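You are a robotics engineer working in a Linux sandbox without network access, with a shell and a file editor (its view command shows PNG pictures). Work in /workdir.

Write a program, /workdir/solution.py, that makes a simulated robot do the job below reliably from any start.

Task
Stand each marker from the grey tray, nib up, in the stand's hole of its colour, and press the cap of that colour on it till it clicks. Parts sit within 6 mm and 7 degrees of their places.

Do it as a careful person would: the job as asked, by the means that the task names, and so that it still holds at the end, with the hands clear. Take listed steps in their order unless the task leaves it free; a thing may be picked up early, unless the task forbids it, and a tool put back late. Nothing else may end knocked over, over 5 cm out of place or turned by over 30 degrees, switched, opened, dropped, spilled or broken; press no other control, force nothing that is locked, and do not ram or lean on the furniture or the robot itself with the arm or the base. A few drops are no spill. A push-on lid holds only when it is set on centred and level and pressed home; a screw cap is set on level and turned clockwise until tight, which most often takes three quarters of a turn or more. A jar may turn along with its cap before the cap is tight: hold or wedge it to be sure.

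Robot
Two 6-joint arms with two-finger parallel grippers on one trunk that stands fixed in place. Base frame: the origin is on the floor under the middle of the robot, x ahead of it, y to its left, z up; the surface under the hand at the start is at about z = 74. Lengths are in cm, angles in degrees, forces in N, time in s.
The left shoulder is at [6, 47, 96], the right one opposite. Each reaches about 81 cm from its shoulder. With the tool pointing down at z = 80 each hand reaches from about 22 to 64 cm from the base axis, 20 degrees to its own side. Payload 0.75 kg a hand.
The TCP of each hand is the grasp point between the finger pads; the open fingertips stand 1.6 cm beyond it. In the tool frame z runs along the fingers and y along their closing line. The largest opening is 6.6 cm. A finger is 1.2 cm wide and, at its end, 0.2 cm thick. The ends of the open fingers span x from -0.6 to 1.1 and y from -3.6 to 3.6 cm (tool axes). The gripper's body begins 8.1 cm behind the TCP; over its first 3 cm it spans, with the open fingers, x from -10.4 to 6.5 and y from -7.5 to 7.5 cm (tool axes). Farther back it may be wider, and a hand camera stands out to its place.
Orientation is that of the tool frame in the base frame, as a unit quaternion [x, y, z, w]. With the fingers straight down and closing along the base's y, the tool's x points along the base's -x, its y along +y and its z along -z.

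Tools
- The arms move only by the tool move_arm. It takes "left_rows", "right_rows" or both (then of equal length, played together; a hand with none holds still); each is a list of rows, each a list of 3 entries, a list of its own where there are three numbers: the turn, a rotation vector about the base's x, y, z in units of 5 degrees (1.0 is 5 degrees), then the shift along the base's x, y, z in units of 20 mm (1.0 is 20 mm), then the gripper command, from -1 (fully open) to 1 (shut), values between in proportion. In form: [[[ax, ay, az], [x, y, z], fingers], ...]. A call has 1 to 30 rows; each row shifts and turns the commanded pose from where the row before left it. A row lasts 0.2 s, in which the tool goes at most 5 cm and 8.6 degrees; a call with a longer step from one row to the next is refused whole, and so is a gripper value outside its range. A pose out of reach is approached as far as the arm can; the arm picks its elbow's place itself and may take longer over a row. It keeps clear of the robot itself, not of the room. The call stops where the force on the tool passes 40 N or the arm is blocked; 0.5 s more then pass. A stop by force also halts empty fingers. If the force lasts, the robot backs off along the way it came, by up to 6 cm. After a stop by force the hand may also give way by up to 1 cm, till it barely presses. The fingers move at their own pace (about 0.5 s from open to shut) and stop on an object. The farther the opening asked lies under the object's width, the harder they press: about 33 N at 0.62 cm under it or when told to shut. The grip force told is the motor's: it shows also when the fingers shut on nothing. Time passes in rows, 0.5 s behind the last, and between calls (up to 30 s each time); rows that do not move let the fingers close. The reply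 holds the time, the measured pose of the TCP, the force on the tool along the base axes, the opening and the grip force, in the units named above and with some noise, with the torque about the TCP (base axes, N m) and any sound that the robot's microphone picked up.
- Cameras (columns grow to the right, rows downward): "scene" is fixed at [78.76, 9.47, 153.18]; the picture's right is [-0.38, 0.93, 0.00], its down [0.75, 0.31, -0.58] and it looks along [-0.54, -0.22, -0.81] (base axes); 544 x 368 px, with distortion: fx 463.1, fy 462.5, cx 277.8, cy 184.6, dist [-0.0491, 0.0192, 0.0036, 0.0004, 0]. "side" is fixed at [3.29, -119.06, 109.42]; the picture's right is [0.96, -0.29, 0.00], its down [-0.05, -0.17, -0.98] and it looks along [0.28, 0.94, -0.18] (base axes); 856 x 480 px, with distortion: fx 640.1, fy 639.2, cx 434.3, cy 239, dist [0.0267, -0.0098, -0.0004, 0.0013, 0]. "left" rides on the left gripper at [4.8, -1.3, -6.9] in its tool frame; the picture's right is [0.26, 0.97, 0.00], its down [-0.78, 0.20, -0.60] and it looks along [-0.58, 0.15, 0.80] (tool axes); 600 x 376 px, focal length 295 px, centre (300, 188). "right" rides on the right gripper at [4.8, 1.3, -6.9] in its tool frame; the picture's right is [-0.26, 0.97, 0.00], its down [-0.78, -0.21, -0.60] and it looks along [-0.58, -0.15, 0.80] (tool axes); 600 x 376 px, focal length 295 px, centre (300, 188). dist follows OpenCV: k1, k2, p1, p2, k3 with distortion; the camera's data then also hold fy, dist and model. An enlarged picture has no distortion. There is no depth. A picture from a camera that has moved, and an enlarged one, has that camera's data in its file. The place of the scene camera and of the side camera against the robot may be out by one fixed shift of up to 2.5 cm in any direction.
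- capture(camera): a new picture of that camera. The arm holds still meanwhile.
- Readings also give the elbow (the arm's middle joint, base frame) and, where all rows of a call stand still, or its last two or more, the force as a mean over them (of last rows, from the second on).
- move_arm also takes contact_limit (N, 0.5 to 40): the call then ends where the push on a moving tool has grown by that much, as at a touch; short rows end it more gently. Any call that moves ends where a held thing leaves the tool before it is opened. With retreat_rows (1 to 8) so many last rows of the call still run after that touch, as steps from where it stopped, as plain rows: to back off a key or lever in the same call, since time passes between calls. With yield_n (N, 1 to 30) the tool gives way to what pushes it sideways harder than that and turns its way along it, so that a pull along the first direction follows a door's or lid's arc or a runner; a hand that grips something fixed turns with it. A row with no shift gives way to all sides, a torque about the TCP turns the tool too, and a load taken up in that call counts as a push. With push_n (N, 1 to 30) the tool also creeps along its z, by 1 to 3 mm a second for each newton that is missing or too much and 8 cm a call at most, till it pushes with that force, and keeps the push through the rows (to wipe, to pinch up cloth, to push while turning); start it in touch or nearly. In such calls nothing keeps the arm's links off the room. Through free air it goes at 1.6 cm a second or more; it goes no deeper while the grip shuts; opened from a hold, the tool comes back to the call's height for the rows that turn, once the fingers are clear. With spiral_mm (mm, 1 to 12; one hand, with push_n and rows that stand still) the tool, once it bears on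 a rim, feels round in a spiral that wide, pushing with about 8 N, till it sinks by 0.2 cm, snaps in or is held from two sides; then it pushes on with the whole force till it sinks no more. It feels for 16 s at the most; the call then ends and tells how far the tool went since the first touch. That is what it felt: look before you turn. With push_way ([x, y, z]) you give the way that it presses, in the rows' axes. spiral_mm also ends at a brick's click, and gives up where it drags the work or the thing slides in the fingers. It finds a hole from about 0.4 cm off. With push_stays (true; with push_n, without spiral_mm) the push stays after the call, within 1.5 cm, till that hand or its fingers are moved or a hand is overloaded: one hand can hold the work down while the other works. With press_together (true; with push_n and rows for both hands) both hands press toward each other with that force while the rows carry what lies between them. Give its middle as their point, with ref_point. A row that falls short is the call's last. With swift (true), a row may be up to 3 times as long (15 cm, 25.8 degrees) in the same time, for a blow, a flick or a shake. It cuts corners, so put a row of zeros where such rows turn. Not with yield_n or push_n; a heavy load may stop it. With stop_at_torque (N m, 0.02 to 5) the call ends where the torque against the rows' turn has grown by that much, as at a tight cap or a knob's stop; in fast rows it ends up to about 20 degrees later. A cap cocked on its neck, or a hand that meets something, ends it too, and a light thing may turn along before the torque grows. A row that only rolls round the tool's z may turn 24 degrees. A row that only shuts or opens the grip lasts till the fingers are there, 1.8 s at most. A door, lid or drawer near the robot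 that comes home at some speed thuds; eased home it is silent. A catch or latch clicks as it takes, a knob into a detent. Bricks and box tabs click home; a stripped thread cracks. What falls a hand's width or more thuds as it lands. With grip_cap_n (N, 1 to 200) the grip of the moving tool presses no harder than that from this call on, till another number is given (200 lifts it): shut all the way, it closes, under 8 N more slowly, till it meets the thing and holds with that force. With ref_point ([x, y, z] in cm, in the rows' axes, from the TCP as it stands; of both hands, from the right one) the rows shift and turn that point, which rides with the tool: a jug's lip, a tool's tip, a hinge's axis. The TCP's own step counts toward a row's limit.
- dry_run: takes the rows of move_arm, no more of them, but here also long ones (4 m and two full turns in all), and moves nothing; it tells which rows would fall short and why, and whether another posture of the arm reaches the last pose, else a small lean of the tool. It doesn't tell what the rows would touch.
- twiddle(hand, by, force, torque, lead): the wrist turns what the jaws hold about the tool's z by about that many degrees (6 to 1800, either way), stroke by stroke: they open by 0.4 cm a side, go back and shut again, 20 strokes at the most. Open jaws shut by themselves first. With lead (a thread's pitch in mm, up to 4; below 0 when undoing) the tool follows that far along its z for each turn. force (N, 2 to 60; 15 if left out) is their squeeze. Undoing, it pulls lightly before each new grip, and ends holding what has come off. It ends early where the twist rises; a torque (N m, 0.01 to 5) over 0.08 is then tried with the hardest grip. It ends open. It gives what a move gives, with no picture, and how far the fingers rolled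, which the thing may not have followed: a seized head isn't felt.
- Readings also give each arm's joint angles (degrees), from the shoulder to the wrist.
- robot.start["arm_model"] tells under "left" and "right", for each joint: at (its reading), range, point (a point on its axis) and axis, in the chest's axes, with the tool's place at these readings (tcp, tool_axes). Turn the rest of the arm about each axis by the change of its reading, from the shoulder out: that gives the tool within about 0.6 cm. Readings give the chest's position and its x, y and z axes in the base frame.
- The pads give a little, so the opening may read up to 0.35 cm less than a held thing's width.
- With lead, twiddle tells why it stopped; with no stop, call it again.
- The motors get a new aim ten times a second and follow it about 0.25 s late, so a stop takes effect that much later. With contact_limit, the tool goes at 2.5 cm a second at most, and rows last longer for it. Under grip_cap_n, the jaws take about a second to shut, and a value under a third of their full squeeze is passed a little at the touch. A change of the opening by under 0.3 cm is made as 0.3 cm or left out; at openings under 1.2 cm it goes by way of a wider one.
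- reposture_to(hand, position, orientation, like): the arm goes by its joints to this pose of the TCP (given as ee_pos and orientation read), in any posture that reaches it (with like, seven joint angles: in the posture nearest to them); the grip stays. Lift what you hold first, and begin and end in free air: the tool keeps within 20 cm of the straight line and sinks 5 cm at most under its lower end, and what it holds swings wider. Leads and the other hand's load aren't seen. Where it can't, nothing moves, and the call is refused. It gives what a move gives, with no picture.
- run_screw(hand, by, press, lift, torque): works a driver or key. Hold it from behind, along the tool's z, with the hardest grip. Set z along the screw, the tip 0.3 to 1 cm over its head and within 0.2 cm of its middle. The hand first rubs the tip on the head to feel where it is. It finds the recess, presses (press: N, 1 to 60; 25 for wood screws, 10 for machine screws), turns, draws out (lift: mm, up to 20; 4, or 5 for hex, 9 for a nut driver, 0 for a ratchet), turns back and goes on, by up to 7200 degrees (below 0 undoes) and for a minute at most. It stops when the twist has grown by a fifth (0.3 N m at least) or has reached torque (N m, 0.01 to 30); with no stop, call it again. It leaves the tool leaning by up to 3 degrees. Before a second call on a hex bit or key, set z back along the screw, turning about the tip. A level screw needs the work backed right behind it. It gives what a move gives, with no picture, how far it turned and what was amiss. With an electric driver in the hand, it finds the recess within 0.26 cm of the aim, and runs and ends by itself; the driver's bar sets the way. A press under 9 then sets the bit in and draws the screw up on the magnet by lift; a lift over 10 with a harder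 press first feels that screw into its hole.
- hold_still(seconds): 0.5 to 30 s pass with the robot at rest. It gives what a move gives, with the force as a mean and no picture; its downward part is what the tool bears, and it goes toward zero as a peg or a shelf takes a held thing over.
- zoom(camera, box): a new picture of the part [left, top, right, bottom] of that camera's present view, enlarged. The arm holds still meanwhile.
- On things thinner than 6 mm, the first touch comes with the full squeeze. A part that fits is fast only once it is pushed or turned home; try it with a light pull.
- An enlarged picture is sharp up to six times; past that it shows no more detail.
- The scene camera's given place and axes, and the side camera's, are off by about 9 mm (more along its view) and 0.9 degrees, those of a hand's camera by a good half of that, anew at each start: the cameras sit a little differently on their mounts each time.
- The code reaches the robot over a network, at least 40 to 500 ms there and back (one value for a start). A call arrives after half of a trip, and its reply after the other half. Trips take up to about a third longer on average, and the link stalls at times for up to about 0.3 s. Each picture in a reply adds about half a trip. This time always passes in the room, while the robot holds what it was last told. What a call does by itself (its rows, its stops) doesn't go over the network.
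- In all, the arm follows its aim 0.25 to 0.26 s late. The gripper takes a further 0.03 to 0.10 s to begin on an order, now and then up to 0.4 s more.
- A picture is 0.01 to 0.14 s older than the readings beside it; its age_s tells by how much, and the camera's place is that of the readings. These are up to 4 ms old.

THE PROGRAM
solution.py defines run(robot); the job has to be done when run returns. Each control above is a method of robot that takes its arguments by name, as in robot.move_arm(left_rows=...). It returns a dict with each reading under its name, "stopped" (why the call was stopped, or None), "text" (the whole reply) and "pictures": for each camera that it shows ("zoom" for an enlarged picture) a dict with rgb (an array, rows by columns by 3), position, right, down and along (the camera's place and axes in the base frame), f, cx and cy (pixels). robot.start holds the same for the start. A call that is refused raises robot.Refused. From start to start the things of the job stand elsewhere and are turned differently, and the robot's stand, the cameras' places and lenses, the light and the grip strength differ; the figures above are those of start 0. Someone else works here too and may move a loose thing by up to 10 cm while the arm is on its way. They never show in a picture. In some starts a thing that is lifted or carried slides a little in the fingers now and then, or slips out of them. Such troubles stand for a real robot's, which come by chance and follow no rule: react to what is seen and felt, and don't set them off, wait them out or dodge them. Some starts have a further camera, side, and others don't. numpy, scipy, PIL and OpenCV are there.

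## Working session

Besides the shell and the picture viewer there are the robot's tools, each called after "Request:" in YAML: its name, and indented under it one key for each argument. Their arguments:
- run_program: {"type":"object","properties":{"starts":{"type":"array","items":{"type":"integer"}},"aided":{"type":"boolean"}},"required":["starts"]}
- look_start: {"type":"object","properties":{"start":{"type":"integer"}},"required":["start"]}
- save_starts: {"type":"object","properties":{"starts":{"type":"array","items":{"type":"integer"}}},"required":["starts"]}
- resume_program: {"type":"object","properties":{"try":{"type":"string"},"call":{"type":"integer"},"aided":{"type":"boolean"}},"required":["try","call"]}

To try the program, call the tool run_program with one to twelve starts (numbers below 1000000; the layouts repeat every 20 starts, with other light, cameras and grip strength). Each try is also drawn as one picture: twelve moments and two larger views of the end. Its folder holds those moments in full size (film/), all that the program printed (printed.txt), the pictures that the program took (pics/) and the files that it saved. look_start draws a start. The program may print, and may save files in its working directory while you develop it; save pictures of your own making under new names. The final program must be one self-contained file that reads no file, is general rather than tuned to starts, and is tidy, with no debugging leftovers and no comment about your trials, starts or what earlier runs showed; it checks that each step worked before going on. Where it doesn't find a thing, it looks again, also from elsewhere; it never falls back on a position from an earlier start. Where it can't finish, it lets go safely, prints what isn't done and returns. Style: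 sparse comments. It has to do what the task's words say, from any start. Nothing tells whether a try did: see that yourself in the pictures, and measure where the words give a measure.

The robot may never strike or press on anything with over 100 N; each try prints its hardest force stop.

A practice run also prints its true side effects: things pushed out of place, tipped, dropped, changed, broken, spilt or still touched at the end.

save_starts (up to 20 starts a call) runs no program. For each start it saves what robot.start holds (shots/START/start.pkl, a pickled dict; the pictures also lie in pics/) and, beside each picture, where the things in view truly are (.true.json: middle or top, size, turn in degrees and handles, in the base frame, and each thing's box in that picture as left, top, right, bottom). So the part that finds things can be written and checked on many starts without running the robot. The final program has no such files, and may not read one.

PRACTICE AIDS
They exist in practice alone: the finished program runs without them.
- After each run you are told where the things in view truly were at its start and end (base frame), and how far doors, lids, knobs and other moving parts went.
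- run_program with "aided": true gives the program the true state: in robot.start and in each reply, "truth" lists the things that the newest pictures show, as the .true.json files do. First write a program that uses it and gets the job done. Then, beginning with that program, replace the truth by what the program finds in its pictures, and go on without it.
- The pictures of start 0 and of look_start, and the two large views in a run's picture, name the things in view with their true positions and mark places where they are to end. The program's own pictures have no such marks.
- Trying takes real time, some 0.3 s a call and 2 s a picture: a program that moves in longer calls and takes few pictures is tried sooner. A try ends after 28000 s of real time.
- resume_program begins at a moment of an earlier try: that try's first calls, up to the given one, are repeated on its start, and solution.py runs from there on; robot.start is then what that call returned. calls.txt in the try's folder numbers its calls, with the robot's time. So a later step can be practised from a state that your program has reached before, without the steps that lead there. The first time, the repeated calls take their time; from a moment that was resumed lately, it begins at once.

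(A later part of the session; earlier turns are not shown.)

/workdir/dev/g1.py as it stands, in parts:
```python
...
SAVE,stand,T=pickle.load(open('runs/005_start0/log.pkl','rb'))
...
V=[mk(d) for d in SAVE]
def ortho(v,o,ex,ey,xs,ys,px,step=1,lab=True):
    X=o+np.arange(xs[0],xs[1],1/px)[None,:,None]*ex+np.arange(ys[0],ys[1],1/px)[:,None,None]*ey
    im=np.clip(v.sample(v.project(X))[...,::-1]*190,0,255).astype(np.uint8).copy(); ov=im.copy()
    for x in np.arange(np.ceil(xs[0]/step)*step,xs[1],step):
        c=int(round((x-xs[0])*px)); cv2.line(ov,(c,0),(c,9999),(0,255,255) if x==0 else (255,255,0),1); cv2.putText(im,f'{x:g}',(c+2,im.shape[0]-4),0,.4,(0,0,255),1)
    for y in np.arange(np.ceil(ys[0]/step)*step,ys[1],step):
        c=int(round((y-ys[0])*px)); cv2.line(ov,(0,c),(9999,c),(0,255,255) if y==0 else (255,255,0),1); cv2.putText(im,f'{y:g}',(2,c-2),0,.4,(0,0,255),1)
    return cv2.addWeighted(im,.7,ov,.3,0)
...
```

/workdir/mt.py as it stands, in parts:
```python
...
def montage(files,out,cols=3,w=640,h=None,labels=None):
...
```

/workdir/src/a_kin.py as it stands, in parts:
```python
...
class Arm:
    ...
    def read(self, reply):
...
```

```bash
cd /workdir && cat src/b_see.py && cat dev/p4.py && cat dev/g1.py && cat mt.py tr.py
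```

```text
# ---------------------------------------------------------------- pictures

COLOURS = ['orange', 'purple', 'pink', 'yellow', 'green', 'red', 'blue', 'black']
# hue, its spread, least saturation
PAINT = {'red': (2, 13, .3), 'orange': (24, 12, .6), 'yellow': (50, 12, .42), 'green': (142, 30, .28),
         'blue': (234, 18, .28), 'purple': (266, 18, .28), 'pink': (327, 18, .28)}


def ramp(x, zero, one):
    return np.clip((x - zero) / (one - zero), 0, 1)


def likeness(rgb, colour):
    """From 0 to 1: how well white-balanced pixels match a colour."""
    hsv = cv2.cvtColor(rgb.reshape(-1, 1, 3), cv2.COLOR_RGB2HSV).reshape(rgb.shape)
    h, s, v = hsv[..., 0], hsv[..., 1], hsv[..., 2]
    if colour == 'black':
        return ramp(v, .5, .3) * ramp(s * v, .12, .07)
    hue, spread, least = PAINT[colour]
    return ramp(np.abs((h - hue + 180) % 360 - 180), spread, .6 * spread) * ramp(s, least, least + .12) * ramp(v, .08, .16)


def white_of(rgb):
    x = rgb[::3, ::3].reshape(-1, 3).astype(np.float32) + 1
    grey = x[np.ptp(x, axis=1) < .3 * x.mean(1)]
    if len(grey) < 50:
        grey = x
    return np.median(grey[grey.mean(1) >= np.percentile(grey.mean(1), 80)], 0)


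def camera_frame(picture):
    axes = np.array([picture['right'], picture['down'], picture['along']]).T
    return Rotation.from_matrix(axes).as_matrix(), np.array(picture['position'], float)


class View:
    """A white-balanced picture and the calibrated pose of its camera."""

    def __init__(self, picture, arm):
        self.rgb = picture['rgb'].astype(np.float32) / white_of(picture['rgb'])
        self.f, self.centre = picture['f'], np.array([picture['cx'], picture['cy']]) - .5
        self.size = np.array(self.rgb.shape[1::-1])
        self.arm, self.reading, self.width = arm, arm.reading, arm.width
        p, R = arm.pose(arm.reading)
        axes, place = camera_frame(picture)
        self.in_tool = R.T @ axes, R.T @ (place - p)
        self.locate(arm.offset, arm.mount)

    def locate(self, offset, mount):
        self.tool = p, R = self.arm.pose(self.reading + offset)
        self.R = R @ self.in_tool[0] @ turn(mount[:3])
        self.t = p + R @ (self.in_tool[1] + mount[3:])

    def project(self, X, R=None, t=None):
        Y = (X - (self.t if t is None else t)) @ (self.R if R is None else R)
        return Y[..., :2] / np.maximum(Y[..., 2:], .1) * self.f + self.centre

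    def shows(self, uv, margin=3):
        return ((uv > margin) & (uv < self.size - 1 - margin)).all(-1)

    def sample(self, uv, image=None):
        image = self.rgb if image is None else image
        flat = uv.reshape(-1, 2).astype(np.float32)
        padded = np.vstack([flat, np.zeros((-len(flat) % 512, 2), np.float32)]).reshape(-1, 512, 2)
        values = cv2.remap(image, padded, None, cv2.INTER_LINEAR, borderValue=0)
        return values.reshape((-1,) + image.shape[2:])[:len(flat)].reshape(uv.shape[:-1] + image.shape[2:])

    def edges(self, uv, normals, colour, reach):
        """Seeks along the normals where the colour ends. Gives the places, which were found, and what lies outside."""
        steps = np.arange(-int(2 * reach) - 6, int(2 * reach) + 7) * .5
        lines = self.sample(uv[:, None] + normals[:, None] * steps[:, None])
        drop = cv2.filter2D(likeness(lines, colour), -1, np.float32([[1, 1, 1, 1, 0, -1, -1, -1, -1]]) / 4)[:, 6:-6]
        best = np.argmax(drop - .1 * (steps[6:-6] / reach) ** 2, 1)
        rows = np.arange(len(uv))
        window = lines[rows[:, None], best[:, None] + np.arange(1, 12)]
        outside = window[:, -2:].mean(1)
        step = window[:, :2].mean(1) - outside
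        share = ((window - outside[:, None]) * step[:, None]).sum(2) / ((step ** 2).sum(1)[:, None] + 1e-6)
        fine = (share[:, 1:-1].sum(1) - 4.5) * .5
        found = uv + normals * (steps[best + 6] + fine - .15)[:, None]
        good = (drop[rows, best] > .4) & self.shows(found, 4) & (np.abs(fine) < 1.5) & (norm(step, axis=1) > .08)
        return found, good, outside


# ---------------------------------------------------------------- the stand

TABLE = 74.
HOLES = np.array([[(i // 4 - .5) * 4.6, (i % 4 - 1.5) * 4.8, 4.5 + i // 4 * 1.585] for i in range(8)])
RING_OUTER, RING_INNER = (1.714, 1.74), (1.08, 1.134)


def on_stand(stand, X):
    """From the stand's frame (x, y, z, yaw) to the base frame."""
    return X @ rot_z(stand[3]).T + stand[:3]


def seek_stand(view, around, span, yaws, cell=.25):
    """The pose at which the pattern of coloured rings matches the picture best, and the score."""
    offsets = np.arange(-span - 10, span + 10, cell)
    n, edge = len(offsets), int(10 / cell)
    r = norm(grid(*[np.arange(-8, 9) * cell] * 2), axis=-1)
    annulus = np.float32((r > 1) & (r < 1.8))
    maps = []
    for colour, hole in zip(COLOURS[:7], HOLES):
        plane = grid(offsets + around[0], offsets + around[1], [around[2] + hole[2]])[:, :, 0]
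        match = cv2.filter2D(likeness(view.sample(view.project(plane)), colour), -1, annulus / annulus.sum())
        maps.append(np.sqrt(np.maximum(match, 0)))
    best = 0, None
    for yaw in yaws:
        cells = np.round(HOLES @ rot_z(yaw).T / cell).astype(int)
        score = sum(m[edge + i:n - edge + i, edge + j:n - edge + j] for m, (i, j, _) in zip(maps, cells))
        i, j = np.unravel_index(score.argmax(), score.shape)
        if score[i, j] > best[0]:
            best = score[i, j], np.array([around[0] + offsets[edge + i], around[1] + offsets[edge + j], around[2], yaw])
    return best


def sight_stand(view, stand):
    """Fits the rings' edges. Gives the pixels of the holes' middles and which rings were well seen, or None."""
    R, t = view.R, view.t
    rim = circle(36)
    for reach in (10, 7, 4, 2.5, 2):
        points, pixels, normals, seen = [], [], [], np.zeros(8)
        for i, colour in enumerate(COLOURS):
            rims = [on_stand(stand, HOLES[i] + rim * r[i // 4]) for r in (RING_OUTER, RING_INNER)]
            outer, inner = (view.project(X, R, t) for X in rims)
            along = np.roll(outer, -1, 0) - np.roll(outer, 1, 0)
            n = unit(along[:, ::-1] * [1, -1])
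            n *= np.sign(((outer - inner) * n).sum())
            wide = ((outer - inner) * n).sum(1) > 3.2
            for X, uv, way in [(rims[0], outer, n), (rims[1], inner, -n)][:1 if reach > 3 else 2]:
                found, good, beyond = view.edges(uv, way, colour, reach)
                if reach < 3:
                    good &= wide & (beyond[:, 0] > 1.15 * beyond[:, 2]) & (beyond[:, 0] > .25)
                points.append(X[good]), pixels.append(found[good]), normals.append(way[good])
                seen[i] += good.sum()
        points, pixels, normals = map(np.vstack, (points, pixels, normals))
        if len(points) < 40:
            return None

        def misses(x):
            return np.r_[((view.project(points, R @ turn(x[:3]), t + x[3:]) - pixels) * normals).sum(1), 10 * x[:3], .5 * x[3:]]
        fit = least_squares(misses, np.zeros(6), loss='cauchy', f_scale=reach / 5, xtol=1e-4)
        R, t = R @ turn(fit.x[:3]), t + fit.x[3:]
    if (seen > 20).sum() < 4 or np.median(np.abs(fit.fun)) > .45:
        return None
    return view.project(on_stand(stand, HOLES), R, t), seen > 20


def calibrate(arms, stand, sightings):
    """Fits the stand's pose, the joints' zero errors and the cameras' mounts to all sightings of the stand."""
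    spread = np.r_[rad([1, .8, .8, 3, 1.5, 2.5]), rad([.5] * 3), [.5] * 3]

    def misses(x):
        out = [(x[2:3] - TABLE) / .3, x[4:16] / spread, x[16:] / spread]
        for view, pixels, seen in sightings:
            own = x[4:].reshape(2, 12)[arms.index(view.arm)]
            view.locate(own[:6], own[6:])
            out.append((view.project(on_stand(x[:4], HOLES)) - pixels)[seen].ravel() / (view.f / 600))
        return np.concatenate(out)
    x = np.concatenate([stand] + [np.r_[arm.offset, arm.mount] for arm in arms])
    fit = least_squares(misses, x, x_scale=np.r_[1, 1, 1, .02, spread, spread], loss='soft_l1', f_scale=2, xtol=1e-5)
    misses(fit.x)
    for arm, own in zip(arms, fit.x[4:].reshape(2, 12)):
        arm.offset, arm.mount = own[:6], own[6:]
    return fit.x[:4], np.sqrt(np.mean(fit.fun[25:] ** 2))
import pickle,time
np.set_printoptions(precision=2,suppress=True,linewidth=190)
SAVE=[]
def dump(tag,v): SAVE.append(dict(tag=tag,rgb=(np.clip(v.rgb*150,0,255)).astype(np.uint8),f=v.f,centre=v.centre,R=v.R,t=v.t,tool=v.tool,arm=v.arm.name,width=v.width,other=[a.pose() for a in ARMS]))
CAL=[(0,75,0,25),(45,60,-30,22),(-15,50,-90,25),(15,40,90,28),(60,30,120,25),(15,30,-150,28),(-45,60,0,22),(45,40,-120,25),(20,60,0,20)]
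def run(robot):
    global ARMS
    ARMS=arms=[Arm(robot,'left'),Arm(robot,'right')]; L,Rr=arms
    def go(a,p,R):
        q=a.solve(np.array(p,float),R)
        if q is None: print('no ik',p); return False
        path=a.sweep(a.q,q)
        if min(a.pose(x)[0][2] for x in path)<min(p[2],a.pose()[0][2])-1.5:
            mid=(a.q+q)/2; mid[1]-=rad(14); path=a.sweep(a.q,mid)+a.sweep(mid,q)
        r=a.follow(path,rest=1)
        if r['stopped']: print(r['stopped'])
        return q
    def park(a): go(a,[28,40*a.side,100],tool_axes(0,rad(90)))
    for a in arms: go(a,[36,18*a.side,100],tool_axes(-a.side*rad(20),rad(90)))
    views=[a.look() for a in arms]
    t0=time.time(); found=[seek_stand(v,np.array([50,0,TABLE]),28,rad(np.arange(-30,31,3))) for v in views]; print(found,time.time()-t0)
    stand=max(found,key=lambda f:f[0])[1]; S=[]
    for a in arms: park(a)
    for a in arms:
        for az,pitch,roll,dist in CAL:
            R=tool_axes(heading(stand[:3]-a.shoulder)-a.side*rad(az),rad(pitch),-a.side*rad(roll))
            p=stand[:3]+5*UP-R@a.camera[0]@unit(np.array([0,-.3,1]))*dist-R@a.camera[1]
            if go(a,p,R) is False: continue
            t0=time.time(); v=a.look(); sc,g=seek_stand(v,stand,5,stand[3]+rad(np.arange(-8,9,2)))
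            s=sight_stand(v,g)
            if s is None: print('no sight',sc); continue
            s0=(v,)+s; pre=np.abs(v.project(on_stand(stand,HOLES))-s[0]).max(); S.append(s0); stand,rms=calibrate(arms,stand,S)
            print(a.name,round(sc,1),s[1].sum(),round(pre,1),stand[:3],round(deg(stand[3]),2),round(rms,2),deg(a.offset),deg(a.mount[:3]),a.mount[3:],round(time.time()-t0,1))
        park(a)
    for v,_,_ in S: dump('cal',v)
    T={t['name']:t for t in robot.start['truth']}
    def st(a,q):
        t0=time.time(); out=[]
        p,R=a.pose(q)
        for i in range(4):
            out.append((round(norm(a.pose()[0]-p),2),round(deg(norm(turn_of(R@a.pose()[1].T))),2))); a.follow([q])
        print('settle',np.array(out).tolist())
    def zoomat(a,X,k):
        v=a.look(); u=v.project(np.array(X,float)); u=np.clip(u,[300/k,188/k],[600-300/k,376-188/k])
        return a.look([float(u[0]-300/k),float(u[1]-188/k),float(u[0]+300/k),float(u[1]+188/k)])
    for a,names in ((Rr,['orange sketch marker','green whiteboard marker','black cap','pink cap','red cap']),(L,['purple sketch marker','green cap'])):
        for n in names:
            if n not in T: continue
            X=np.array(T[n]['centre'])
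            for az,pitch in ((0,105),(-a.side*70,70)):
                R=tool_axes(rad(az),rad(pitch)); d=(22 if 'marker' in n else 19)
                p=X-R@a.camera[0]@unit(np.array([0,-.25,1]))*d-R@a.camera[1]; p[2]=max(p[2],83.5)
                q=go(a,p,R)
                if q is False: continue
                st(a,q); dump(n,zoomat(a,X,2.2 if 'marker' in n else 5))
        for y in (10,30):
            if go(a,[44,a.side*y,102],tool_axes(0,rad(90))) is not False: dump('survey',a.look())
        if go(a,[34,a.side*22,104],tool_axes(0,rad(125))) is not False: dump('survey',a.look())
        if go(a,[48,a.side*20,102],tool_axes(0,rad(62))) is not False: dump('survey',a.look())
        park(a)
    go(L,[38,16,106],tool_axes(rad(-80),rad(30)))
    for w in (2.5,):
        Rr.grip(w)
        for az in (0,90):
            go(Rr,[42,-18,98],tool_axes(rad(az+10),rad(90))); dump(f'finger{az}',zoomat(L,[42,-18,102],3)); dump(f'hand{az}',L.look())
    for a in arms:
        for w in (6.6,4,2.5,1.5):
            a.grip(w); dump(f'own{w}',a.look([150,60,450,248])); print(w,a.width)
    try: print(robot.zoom(camera='scene',box=[0,0,544,368])['text'])
    except Exception as e: print(e)
    pickle.dump((SAVE,stand,T),open('log.pkl','wb'))
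import pickle,sys; sys.path.insert(0,'.')
exec(open('src/a_kin.py').read()+open('src/b_see.py').read())
from mt import montage
SAVE,stand,T=pickle.load(open('runs/005_start0/log.pkl','rb'))
def mk(d):
    v=View.__new__(View); v.__dict__.update(d); v.rgb=d['rgb'].astype(np.float32)/150; v.size=np.array(v.rgb.shape[1::-1]); return v
V=[mk(d) for d in SAVE]
def ortho(v,o,ex,ey,xs,ys,px,step=1,lab=True):
    X=o+np.arange(xs[0],xs[1],1/px)[None,:,None]*ex+np.arange(ys[0],ys[1],1/px)[:,None,None]*ey
    im=np.clip(v.sample(v.project(X))[...,::-1]*190,0,255).astype(np.uint8).copy(); ov=im.copy()
    for x in np.arange(np.ceil(xs[0]/step)*step,xs[1],step):
        c=int(round((x-xs[0])*px)); cv2.line(ov,(c,0),(c,9999),(0,255,255) if x==0 else (255,255,0),1); cv2.putText(im,f'{x:g}',(c+2,im.shape[0]-4),0,.4,(0,0,255),1)
    for y in np.arange(np.ceil(ys[0]/step)*step,ys[1],step):
        c=int(round((y-ys[0])*px)); cv2.line(ov,(0,c),(9999,c),(0,255,255) if y==0 else (255,255,0),1); cv2.putText(im,f'{y:g}',(2,c-2),0,.4,(0,0,255),1)
    return cv2.addWeighted(im,.7,ov,.3,0)
if __name__=='__main__':
    print([(i,v.tag) for i,v in enumerate(V) if v.tag!='cal'])
    ims=[]
    for v in V:
        if 'marker' in v.tag:
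            X=np.array(T[v.tag]['centre']); ex=np.array([1.,0,0]); ey=unit(np.cross(v.t-X,ex)); 
            ims.append(ortho(v,X,ex,ey,(-7.2,7.2),(-1.5,1.5),65))
    cv2.imwrite('view/a.png',np.vstack([np.hstack(ims[i:i+2]) for i in range(0,6,2)]))
    montage([np.clip(v.rgb[...,::-1]*190,0,255).astype(np.uint8) for v in V if 'cap' in v.tag][:6],'view/b.png',3,600)
import sys,cv2,numpy as np,os
def montage(files,out,cols=3,w=640,h=None,labels=None):
    ims=[]
    for i,f in enumerate(files):
        im=cv2.imread(f) if isinstance(f,str) else f
        hh=h or int(w*0.66)
        s=min(w/im.shape[1],hh/im.shape[0]); im=cv2.resize(im,None,fx=s,fy=s,interpolation=cv2.INTER_CUBIC if s>1 else cv2.INTER_AREA)
        c=np.zeros((hh,w,3),np.uint8); c[:im.shape[0],:im.shape[1]]=im[:hh,:w]
        t=labels[i] if labels else (os.path.basename(f)[:-4] if isinstance(f,str) else str(i))
        cv2.putText(c,t,(4,16),0,0.5,(0,255,255),1); ims.append(c)
    while len(ims)%cols: ims.append(ims[0]*0)
    cv2.imwrite(out,np.vstack([np.hstack(ims[i:i+cols]) for i in range(0,len(ims),cols)]))
if __name__=='__main__':
    montage(sys.argv[4:],sys.argv[1],int(sys.argv[2]),int(sys.argv[3]))
import json,glob
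def truth(i):
    T={}
    for f in glob.glob(f'shots/{i}/pics/*.true.json'):
        for t in json.load(open(f))['things']: T[t['name']]=t
    return T
if __name__=='__main__':
  names=set()
  for i in range(20):
    T=truth(i); names|=set(T)
    print(i,' '.join(f"{n.split()[0][:3]}:{t['centre'][0]:.0f},{t['centre'][1]:.0f},{t['centre'][2]:.1f},{t['yaw']:.0f}" for n,t in sorted(T.items()) if 'cap' in n))
    print('    ',' '.join(f"{n.split()[0][:3]}:{t['centre'][0]:.1f},{t['centre'][1]:.1f},{t['yaw']:.0f}" for n,t in sorted(T.items()) if 'cap' not in n and n.split()[0] in ('blue','pink','yellow','red')))
  print(names)
```

View /workdir/start0/pics/000_scene.png

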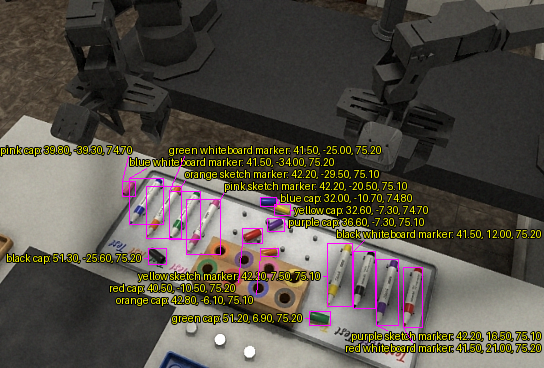

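```bash
cd /workdir && python3 tr.py | head -44; cat start0/pics/000_scene.true.json 2>/dev/null | head -c 2500; ls shots/0/pics; python3 -c "
import json
d=json.load(open('shots/0/pics/'+[f for f in __import__('os').listdir('shots/0/pics') if 'scene.true' in f][0]))
for t in d['things']: print(t)
print({k:v for k,v in d.items() if k!='things'})
"
```

```text
0 bla:51,-26,75.2,-107 blu:32,-11,74.8,111 gre:51,7,75.2,95 ora:43,-6,75.1,124 pin:40,-39,74.7,-6 pur:37,-7,75.1,140 red:40,-10,75.2,140 yel:33,-7,74.7,83
     blu:41.5,-34.0,-90 pin:42.2,-20.5,-90 red:41.5,21.0,-90 yel:42.2,7.5,-90
1 bla:35,-30,74.8,41 blu:37,-15,74.8,-144 gre:41,9,75.2,178 ora:47,4,75.1,-113 pin:42,-0,75.1,166 pur:37,-3,74.7,126 red:47,-5,75.2,42 yel:56,-25,75.1,176
     blu:46.5,-29.0,-90 pin:47.2,-15.5,-90 red:46.5,26.0,-90 yel:47.2,12.5,-90
2 bla:37,-14,74.8,-129 blu:42,-10,75.2,40 gre:37,-31,74.8,-99 ora:38,3,74.7,-101 pin:46,-6,75.1,50 pur:56,-22,75.1,-17 red:41,-18,75.2,91 yel:46,-16,75.1,160
     blu:46.5,-34.0,-90 pin:47.2,-20.5,-90 red:46.5,21.0,-90 yel:47.2,7.5,-90
3 bla:35,-8,75.2,-75 blu:38,5,75.2,-170 gre:34,21,74.8,-173 ora:33,12,74.7,-71 pin:39,-2,75.1,89 pur:46,-25,75.1,-30 red:33,-2,74.8,157 yel:32,5,74.7,42
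     blu:35.8,-32.8,-102 pin:39.4,-19.7,-102 red:47.3,21.0,-102 yel:45.2,7.7,-102
4 bla:37,26,74.8,-110 blu:45,31,74.8,162 gre:43,10,75.2,68 ora:42,-12,75.1,39 pin:36,1,74.7,8 pur:55,17,75.1,-63 red:37,-22,74.8,77 yel:47,-8,75.1,104
     blu:46.5,-29.0,-90 pin:47.2,-15.5,-90 red:46.5,26.0,-90 yel:47.2,12.5,-90
5 bla:34,-17,75.2,-175 blu:27,3,74.8,-178 gre:28,-9,74.8,88 ora:46,-23,75.1,38 pin:27,6,74.7,88 pur:29,26,74.7,-179 red:27,-36,74.8,-58 yel:46,-18,75.1,7
     blu:36.5,-34.0,-90 pin:37.2,-20.5,-90 red:36.5,21.0,-90 yel:37.2,7.5,-90
6 bla:46,4,75.2,-130 blu:56,7,75.2,-159 gre:36,17,74.8,20 ora:56,-19,75.1,125 pin:38,-11,74.7,-95 pur:43,5,75.1,77 red:37,-3,74.8,70 yel:42,-13,75.1,132
     blu:46.5,-34.0,-90 pin:47.2,-20.5,-90 red:46.5,21.0,-90 yel:47.2,7.5,-90
7 bla:32,-16,74.8,72 blu:40,17,75.2,-154 gre:50,26,75.2,-86 ora:50,38,75.1,-27 pin:39,3,75.1,85 pur:41,10,75.1,155 red:32,-20,74.8,81 yel:33,-10,74.7,83
     blu:41.5,-19.0,-90 pin:42.2,-5.5,-90 red:41.5,36.0,-90 yel:42.2,22.5,-90
8 bla:36,-8,75.2,-5 blu:51,10,75.2,15 gre:40,-8,75.2,-12 ora:32,16,74.7,-106 pin:51,-22,75.1,-163 pur:32,-15,74.7,115 red:37,4,75.2,26 yel:32,-7,74.7,93
     blu:41.5,-34.0,-90 pin:42.2,-20.5,-90 red:41.5,21.0,-90 yel:42.2,7.5,-90
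9 bla:36,-4,76.1,90 blu:28,1,74.8,88 gre:35,4,75.2,95 ora:30,8,75.1,-120 pin:46,17,75.1,-111 pur:37,-12,75.1,54 red:31,-11,75.2,19 yel:46,13,75.1,-134
     blu:36.5,-29.0,-90 pin:37.2,-15.5,-90 red:36.5,26.0,-90 yel:37.2,12.5,-90
10 bla:33,-20,74.8,71 blu:39,-0,75.2,-63 gre:52,35,74.8,173 ora:40,36,74.7,53 pin:36,9,75.1,-56 pur:33,11,75.1,-126 red:36,-7,75.2,-98 yel:41,-27,75.2,122
     blu:47.3,-26.0,-78 pin:45.2,-12.6,-78 red:35.8,27.8,-78 yel:39.3,14.7,-78
11 bla:42,-15,75.2,-132 blu:32,-27,74.8,-175 gre:32,-5,74.8,-81 ora:51,18,75.1,75 pin:32,-20,74.7,-82 pur:31,-14,74.7,77 red:37,-2,75.2,158 yel:32,1,74.7,52
     blu:41.5,-34.0,-90 pin:42.2,-20.5,-90 red:41.5,21.0,-90 yel:42.2,7.5,-90
12 bla:32,-7,74.8,134 blu:50,17,75.2,40 gre:42,-10,75.2,53 ora:43,-2,75.1,163 pin:40,9,75.1,57 pur:32,15,74.7,96 red:42,4,75.2,0 yel:33,-34,74.7,-14
     blu:41.5,-29.0,-90 pin:42.2,-15.5,-90 red:41.5,26.0,-90 yel:42.2,12.5,-90
13 bla:51,-16,75.2,98 blu:36,9,75.2,-46 gre:41,11,76.1,90 ora:41,-0,75.1,-45 pin:50,-26,75.1,-175 pur:46,36,74.7,-173 red:39,-4,75.2,38 yel:32,-30,74.7,29
     blu:41.5,-24.0,-90 pin:42.2,-10.5,-90 red:41.5,31.0,-90 yel:42.2,17.5,-90
14 bla:35,-9,75.2,-77 blu:30,-11,75.2,105 gre:28,-23,74.8,87 ora:27,5,74.7,81 pin:38,-13,75.1,68 pur:46,-15,75.1,11 red:37,9,75.2,-97 yel:46,15,75.1,25
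     blu:36.5,-29.0,-90 pin:37.2,-15.5,-90 red:36.5,26.0,-90 yel:37.2,12.5,-90
15 bla:32,-16,74.8,94 blu:51,-26,75.2,20 gre:36,-2,75.2,-147 ora:32,13,74.7,73 pin:32,-26,74.7,72 pur:39,-14,75.1,-126 red:32,-4,74.8,-76 yel:51,-29,75.1,-114
     blu:41.5,-34.0,-90 pin:42.2,-20.5,-90 red:41.5,21.0,-90 yel:42.2,7.5,-90
16 bla:27,15,74.8,-108 blu:46,-20,75.2,177 gre:36,-1,75.2,-23 ora:38,2,75.1,-56 pin:33,-4,75.1,82 pur:32,6,75.9,90 red:34,-34,74.8,176 yel:27,-10,74.7,-73
     blu:36.5,-29.0,-90 pin:37.2,-15.5,-90 red:36.5,26.0,-90 yel:37.2,12.5,-90
17 bla:33,-30,74.8,127 blu:32,4,74.8,85 gre:36,36,74.8,-7 ora:35,-7,75.1,-86 pin:41,-4,75.9,90 pur:32,-1,74.7,172 red:32,13,74.8,67 yel:33,21,74.7,-87
     blu:41.5,-24.0,-90 pin:42.2,-10.5,-90 red:41.5,31.0,-90 yel:42.2,17.5,-90
18 bla:34,-34,74.8,158 blu:38,-10,75.2,77 gre:32,5,74.8,162 ora:35,9,75.1,83 pin:39,5,75.1,-96 pur:32,-24,74.7,-112 red:32,-18,74.8,90 yel:37,-7,75.1,4
     blu:41.5,-29.0,-90 pin:42.2,-15.5,-90 red:41.5,26.0,-90 yel:42.2,12.5,-90
19 bla:37,-3,75.2,-66 blu:30,4,75.2,-100 gre:27,13,74.8,89 ora:46,14,75.1,102 pin:27,-8,74.7,71 pur:31,-17,75.1,-74 red:32,-38,74.8,180 yel:34,-12,75.1,-151
     blu:36.5,-34.0,-90 pin:37.2,-20.5,-90 red:36.5,21.0,-90 yel:37.2,7.5,-90
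{'pink sketch marker', 'black whiteboard marker', 'yellow cap', 'pink cap', 'orange cap', 'red whiteboard marker', 'purple cap', 'red cap', 'yellow sketch marker', 'blue cap', 'green whiteboard marker', 'purple sketch marker', 'blue whiteboard marker', 'orange sketch marker', 'black cap', 'green cap'}
000_left.json
000_left.png
000_left.true.json
000_right.json
000_right.png
000_right.true.json
000_scene.json
000_scene.png
000_scene.true.json
000_side.json
000_side.png
000_side.true.json
{'name': 'yellow sketch marker', 'centre': [42.2, 7.5, 75.1], 'size': [1.5, 1.4, 13.0], 'yaw': -90.0, 'tilt': 90, 'foot_top_z': [74.4, 75.8], 'box': [327, 243, 352, 306]}
{'name': 'pink sketch marker', 'centre': [42.2, -20.5, 75.1], 'size': [1.5, 1.4, 13.0], 'yaw': -90.0, 'tilt': 90, 'foot_top_z': [74.4, 75.8], 'box': [186, 199, 220, 254]}
{'name': 'purple sketch marker', 'centre': [42.2, 16.5, 75.1], 'size': [1.5, 1.4, 13.0], 'yaw': -90.0, 'tilt': 90, 'foot_top_z': [74.4, 75.8], 'box': [376, 259, 398, 325]}
{'name': 'orange sketch marker', 'centre': [42.2, -29.5, 75.1], 'size': [1.5, 1.4, 13.0], 'yaw': -90.0, 'tilt': 90, 'foot_top_z': [74.4, 75.8], 'box': [146, 186, 181, 238]}
{'name': 'black whiteboard marker', 'centre': [41.5, 12.0, 75.2], 'size': [1.6, 1.6, 11.6], 'yaw': -90.0, 'tilt': 90, 'foot_top_z': [74.4, 76.0], 'box': [353, 251, 375, 308]}
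{'name': 'blue whiteboard marker', 'centre': [41.5, -34.0, 75.2], 'size': [1.6, 1.6, 11.6], 'yaw': -90.0, 'tilt': 90, 'foot_top_z': [74.4, 76.0], 'box': [129, 178, 163, 224]}
{'name': 'red whiteboard marker', 'centre': [41.5, 21.0, 75.2], 'size': [1.6, 1.6, 11.6], 'yaw': -90.0, 'tilt': 90, 'foot_top_z': [74.4, 76.0], 'box': [403, 267, 422, 327]}
{'name': 'green whiteboard marker', 'centre': [41.5, -25.0, 75.2], 'size': [1.6, 1.6, 11.6], 'yaw': -90.0, 'tilt': 90, 'foot_top_z': [74.4, 76.0], 'box': [169, 191, 200, 239]}
{'name': 'black cap', 'centre': [51.3, -25.6, 75.2], 'size': [1.6, 1.6, 3.4], 'yaw': -107.0, 'tilt': 91, 'foot_top_z': [74.3, 76.0], 'box': [148, 248, 166, 264]}
{'name': 'blue cap', 'centre': [32.0, -10.7, 74.8], 'size': [1.6, 1.6, 3.4], 'yaw': 111.0, 'tilt': 91, 'foot_top_z': [73.9, 75.6], 'box': [260, 197, 276, 206]}
{'name': 'red cap', 'centre': [40.5, -10.5, 75.2], 'size': [1.6, 1.6, 3.4], 'yaw': 140.0, 'tilt': 91, 'foot_top_z': [74.3, 76.0], 'box': [242, 228, 262, 243]}
{'name': 'green cap', 'centre': [51.2, 6.9, 75.2], 'size': [1.6, 1.6, 3.4], 'yaw': 95.0, 'tilt': 91, 'foot_top_z': [74.3, 76.0], 'box': [309, 311, 330, 325]}
{'name': 'yellow cap', 'centre': [32.6, -7.3, 74.7], 'size': [1.5, 1.5, 3.1], 'yaw': 83.0, 'tilt': 91, 'foot_top_z': [73.9, 75.5], 'box': [274, 204, 290, 215]}
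{'name': 'pink cap', 'centre': [39.8, -39.3, 74.7], 'size': [1.5, 1.5, 3.1], 'yaw': -6.0, 'tilt': 91, 'foot_top_z': [73.9, 75.5], 'box': [122, 181, 135, 196]}
{'name': 'purple cap', 'centre': [36.6, -7.3, 75.1], 'size': [1.5, 1.5, 3.1], 'yaw': 140.0, 'tilt': 91, 'foot_top_z': [74.3, 75.9], 'box': [267, 218, 284, 231]}
{'name': 'orange cap', 'centre': [42.8, -6.1, 75.1], 'size': [1.5, 1.5, 3.1], 'yaw': 124.0, 'tilt': 91, 'foot_top_z': [74.3, 75.9], 'box': [260, 248, 278, 256]}
{'time_s': 0.0}
```

```bash
cd /workdir && cat > dev/g4.py <<'E'
exec(open('dev/g1.py').read().split("if __name__")[0])
print([(i,v.tag,np.round(v.t).tolist()) for i,v in enumerate(V)])
montage([np.clip(V[i].rgb[...,::-1]*190,0,255).astype(np.uint8) for i in (28,29,30,31,35,36,37,38,0)],'view/a.png',3,600,376,labels=[str(i) for i in (28,29,30,31,35,36,37,38,0)])
E
python3 dev/g4.py
```

```text
[(0, 'cal', [40.0, 2.0, 99.0]), (1, 'cal', [53.0, 10.0, 93.0]), (2, 'cal', [40.0, 10.0, 96.0]), (3, 'cal', [34.0, 6.0, 98.0]), (4, 'cal', [50.0, 11.0, 97.0]), (5, 'cal', [48.0, 14.0, 97.0]), (6, 'cal', [33.0, -7.0, 94.0]), (7, 'cal', [59.0, 9.0, 95.0]), (8, 'cal', [42.0, 6.0, 92.0]), (9, 'cal', [39.0, -14.0, 100.0]), (10, 'cal', [51.0, -23.0, 94.0]), (11, 'cal', [39.0, -21.0, 96.0]), (12, 'cal', [32.0, -17.0, 98.0]), (13, 'cal', [47.0, -24.0, 97.0]), (14, 'cal', [45.0, -26.0, 98.0]), (15, 'cal', [33.0, -4.0, 94.0]), (16, 'cal', [57.0, -23.0, 96.0]), (17, 'cal', [41.0, -19.0, 92.0]), (18, 'orange sketch marker', [39.0, -27.0, 96.0]), (19, 'orange sketch marker', [35.0, -42.0, 91.0]), (20, 'green whiteboard marker', [39.0, -23.0, 97.0]), (21, 'green whiteboard marker', [35.0, -38.0, 91.0]), (22, 'black cap', [49.0, -24.0, 94.0]), (23, 'black cap', [45.0, -37.0, 89.0]), (24, 'pink cap', [38.0, -37.0, 93.0]), (25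, 'pink cap', [34.0, -50.0, 88.0]), (26, 'red cap', [38.0, -9.0, 94.0]), (27, 'red cap', [34.0, -22.0, 89.0]), (28, 'survey', [39.0, -9.0, 109.0]), (29, 'survey', [39.0, -29.0, 109.0]), (30, 'survey', [34.0, -21.0, 112.0]), (31, 'survey', [41.0, -19.0, 106.0]), (32, 'purple sketch marker', [40.0, 14.0, 96.0]), (33, 'purple sketch marker', [35.0, 29.0, 91.0]), (34, 'green cap', [45.0, 17.0, 89.0]), (35, 'survey', [39.0, 8.0, 108.0]), (36, 'survey', [39.0, 28.0, 108.0]), (37, 'survey', [34.0, 20.0, 112.0]), (38, 'survey', [41.0, 18.0, 105.0]), (39, 'finger0', [35.0, 23.0, 105.0]), (40, 'hand0', [35.0, 23.0, 105.0]), (41, 'finger90', [35.0, 23.0, 105.0]), (42, 'hand90', [35.0, 23.0, 105.0]), (43, 'own6.6', [35.0, 23.0, 105.0]), (44, 'own4', [35.0, 23.0, 105.0]), (45, 'own2.5', [35.0, 23.0, 105.0]), (46, 'own1.5', [35.0, 23.0, 105.0]), (47, 'own6.6', [41.0, -23.0, 105.0]), (48, 'own4', [41.0, -23.0, 105.0]), (49, 'own2.5', [41.0, -23.0, 105.0]), (50, 'own1.5', [41.0, -23.0, 105.0])]
```

View /workdir/view/a.png

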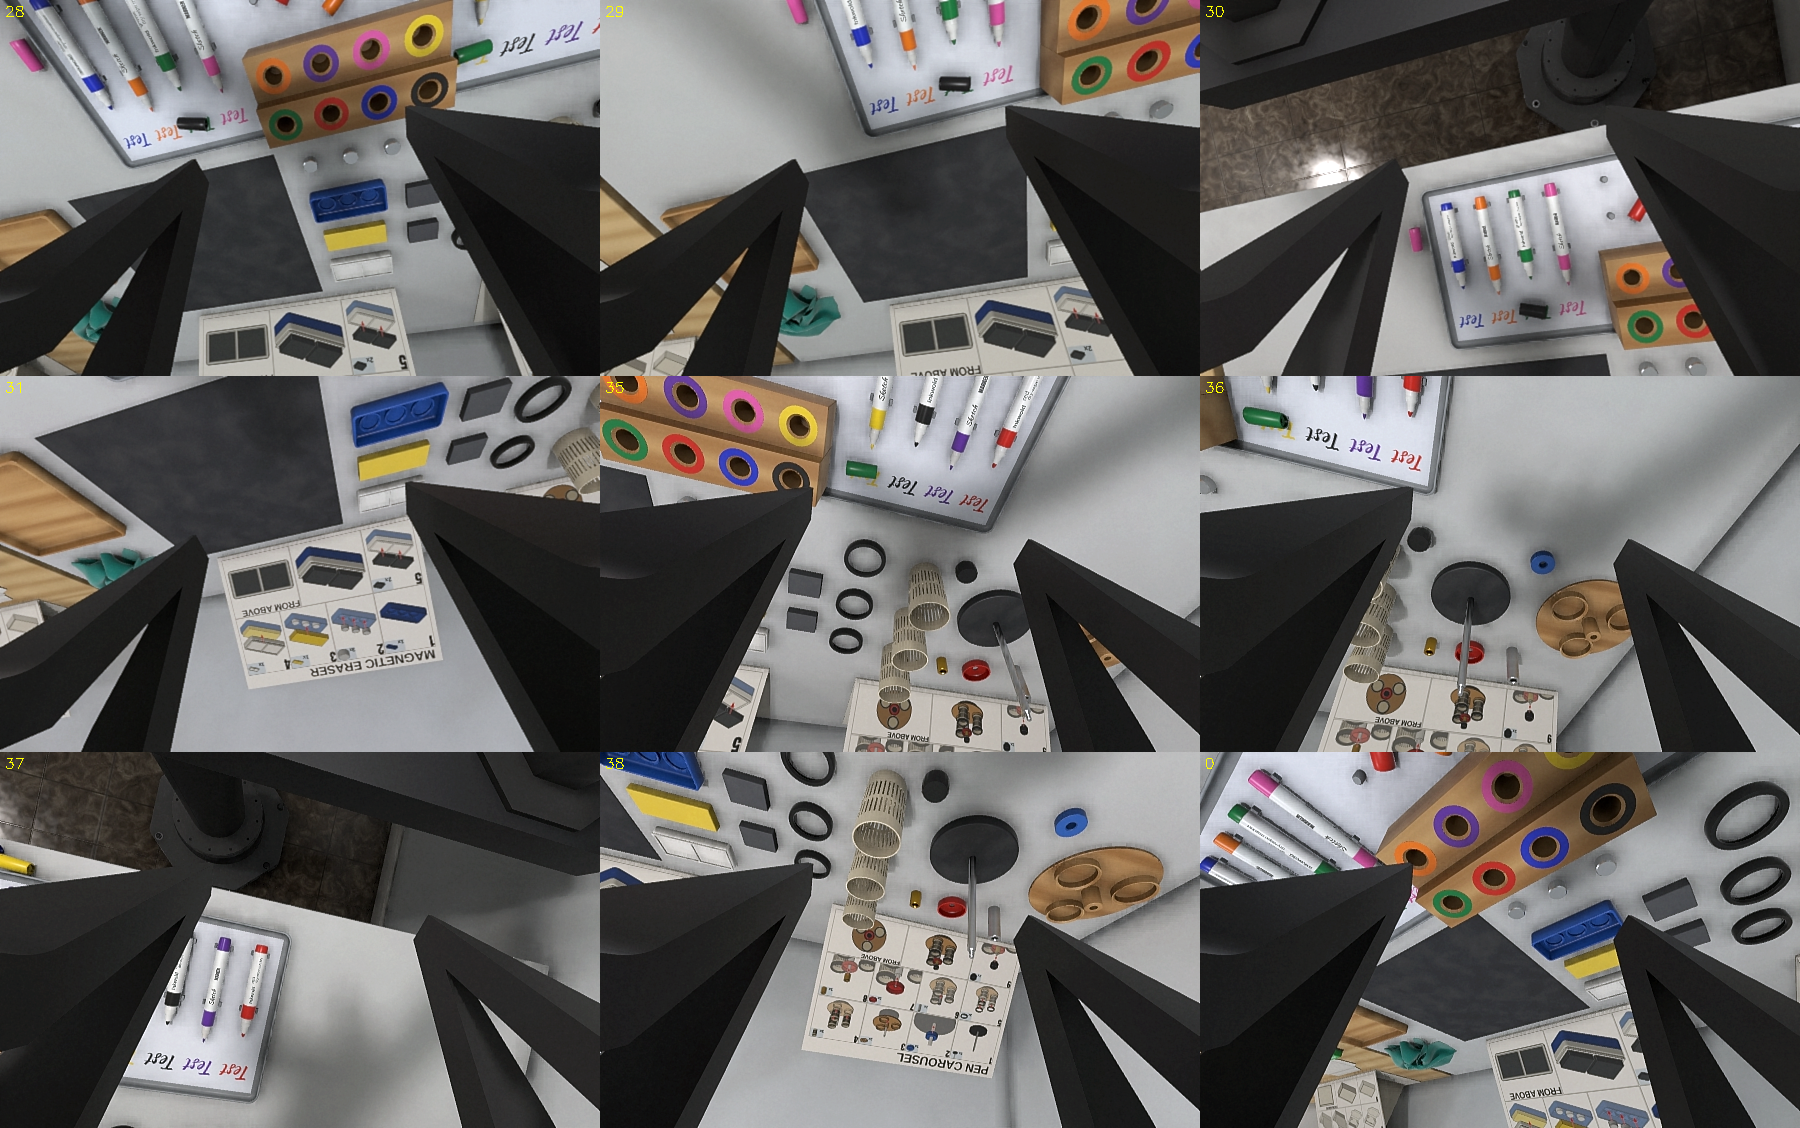

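```bash
cd /workdir && cat > dev/g4.py <<'E'
exec(open('dev/g1.py').read().split("if __name__")[0])
print(stand)
o=stand[:3].copy(); o[2]=74.4
ex=np.array([0,1.,0]); ey=np.array([1.,0,0])
a=ortho(V[30],o,ex,ey,(-36,2),(-24,9),24,2)
b=ortho(V[37],o,ex,ey,(10,48),(-24,9),24,2)
c=ortho(V[26],o,ex,ey,(-10,2),(-15,-3),76,1)
d=ortho(V[27],o,ex,ey,(-10,2),(-15,-3),76,1)
cv2.imwrite('view/a.png',np.vstack([np.hstack([a,b]),np.hstack([c,d])[:700]]))
E
python3 dev/g4.py
```

```text
[ 4.95848662e+01 -6.49902033e+00  7.45284621e+01 -2.40570728e-03]
```

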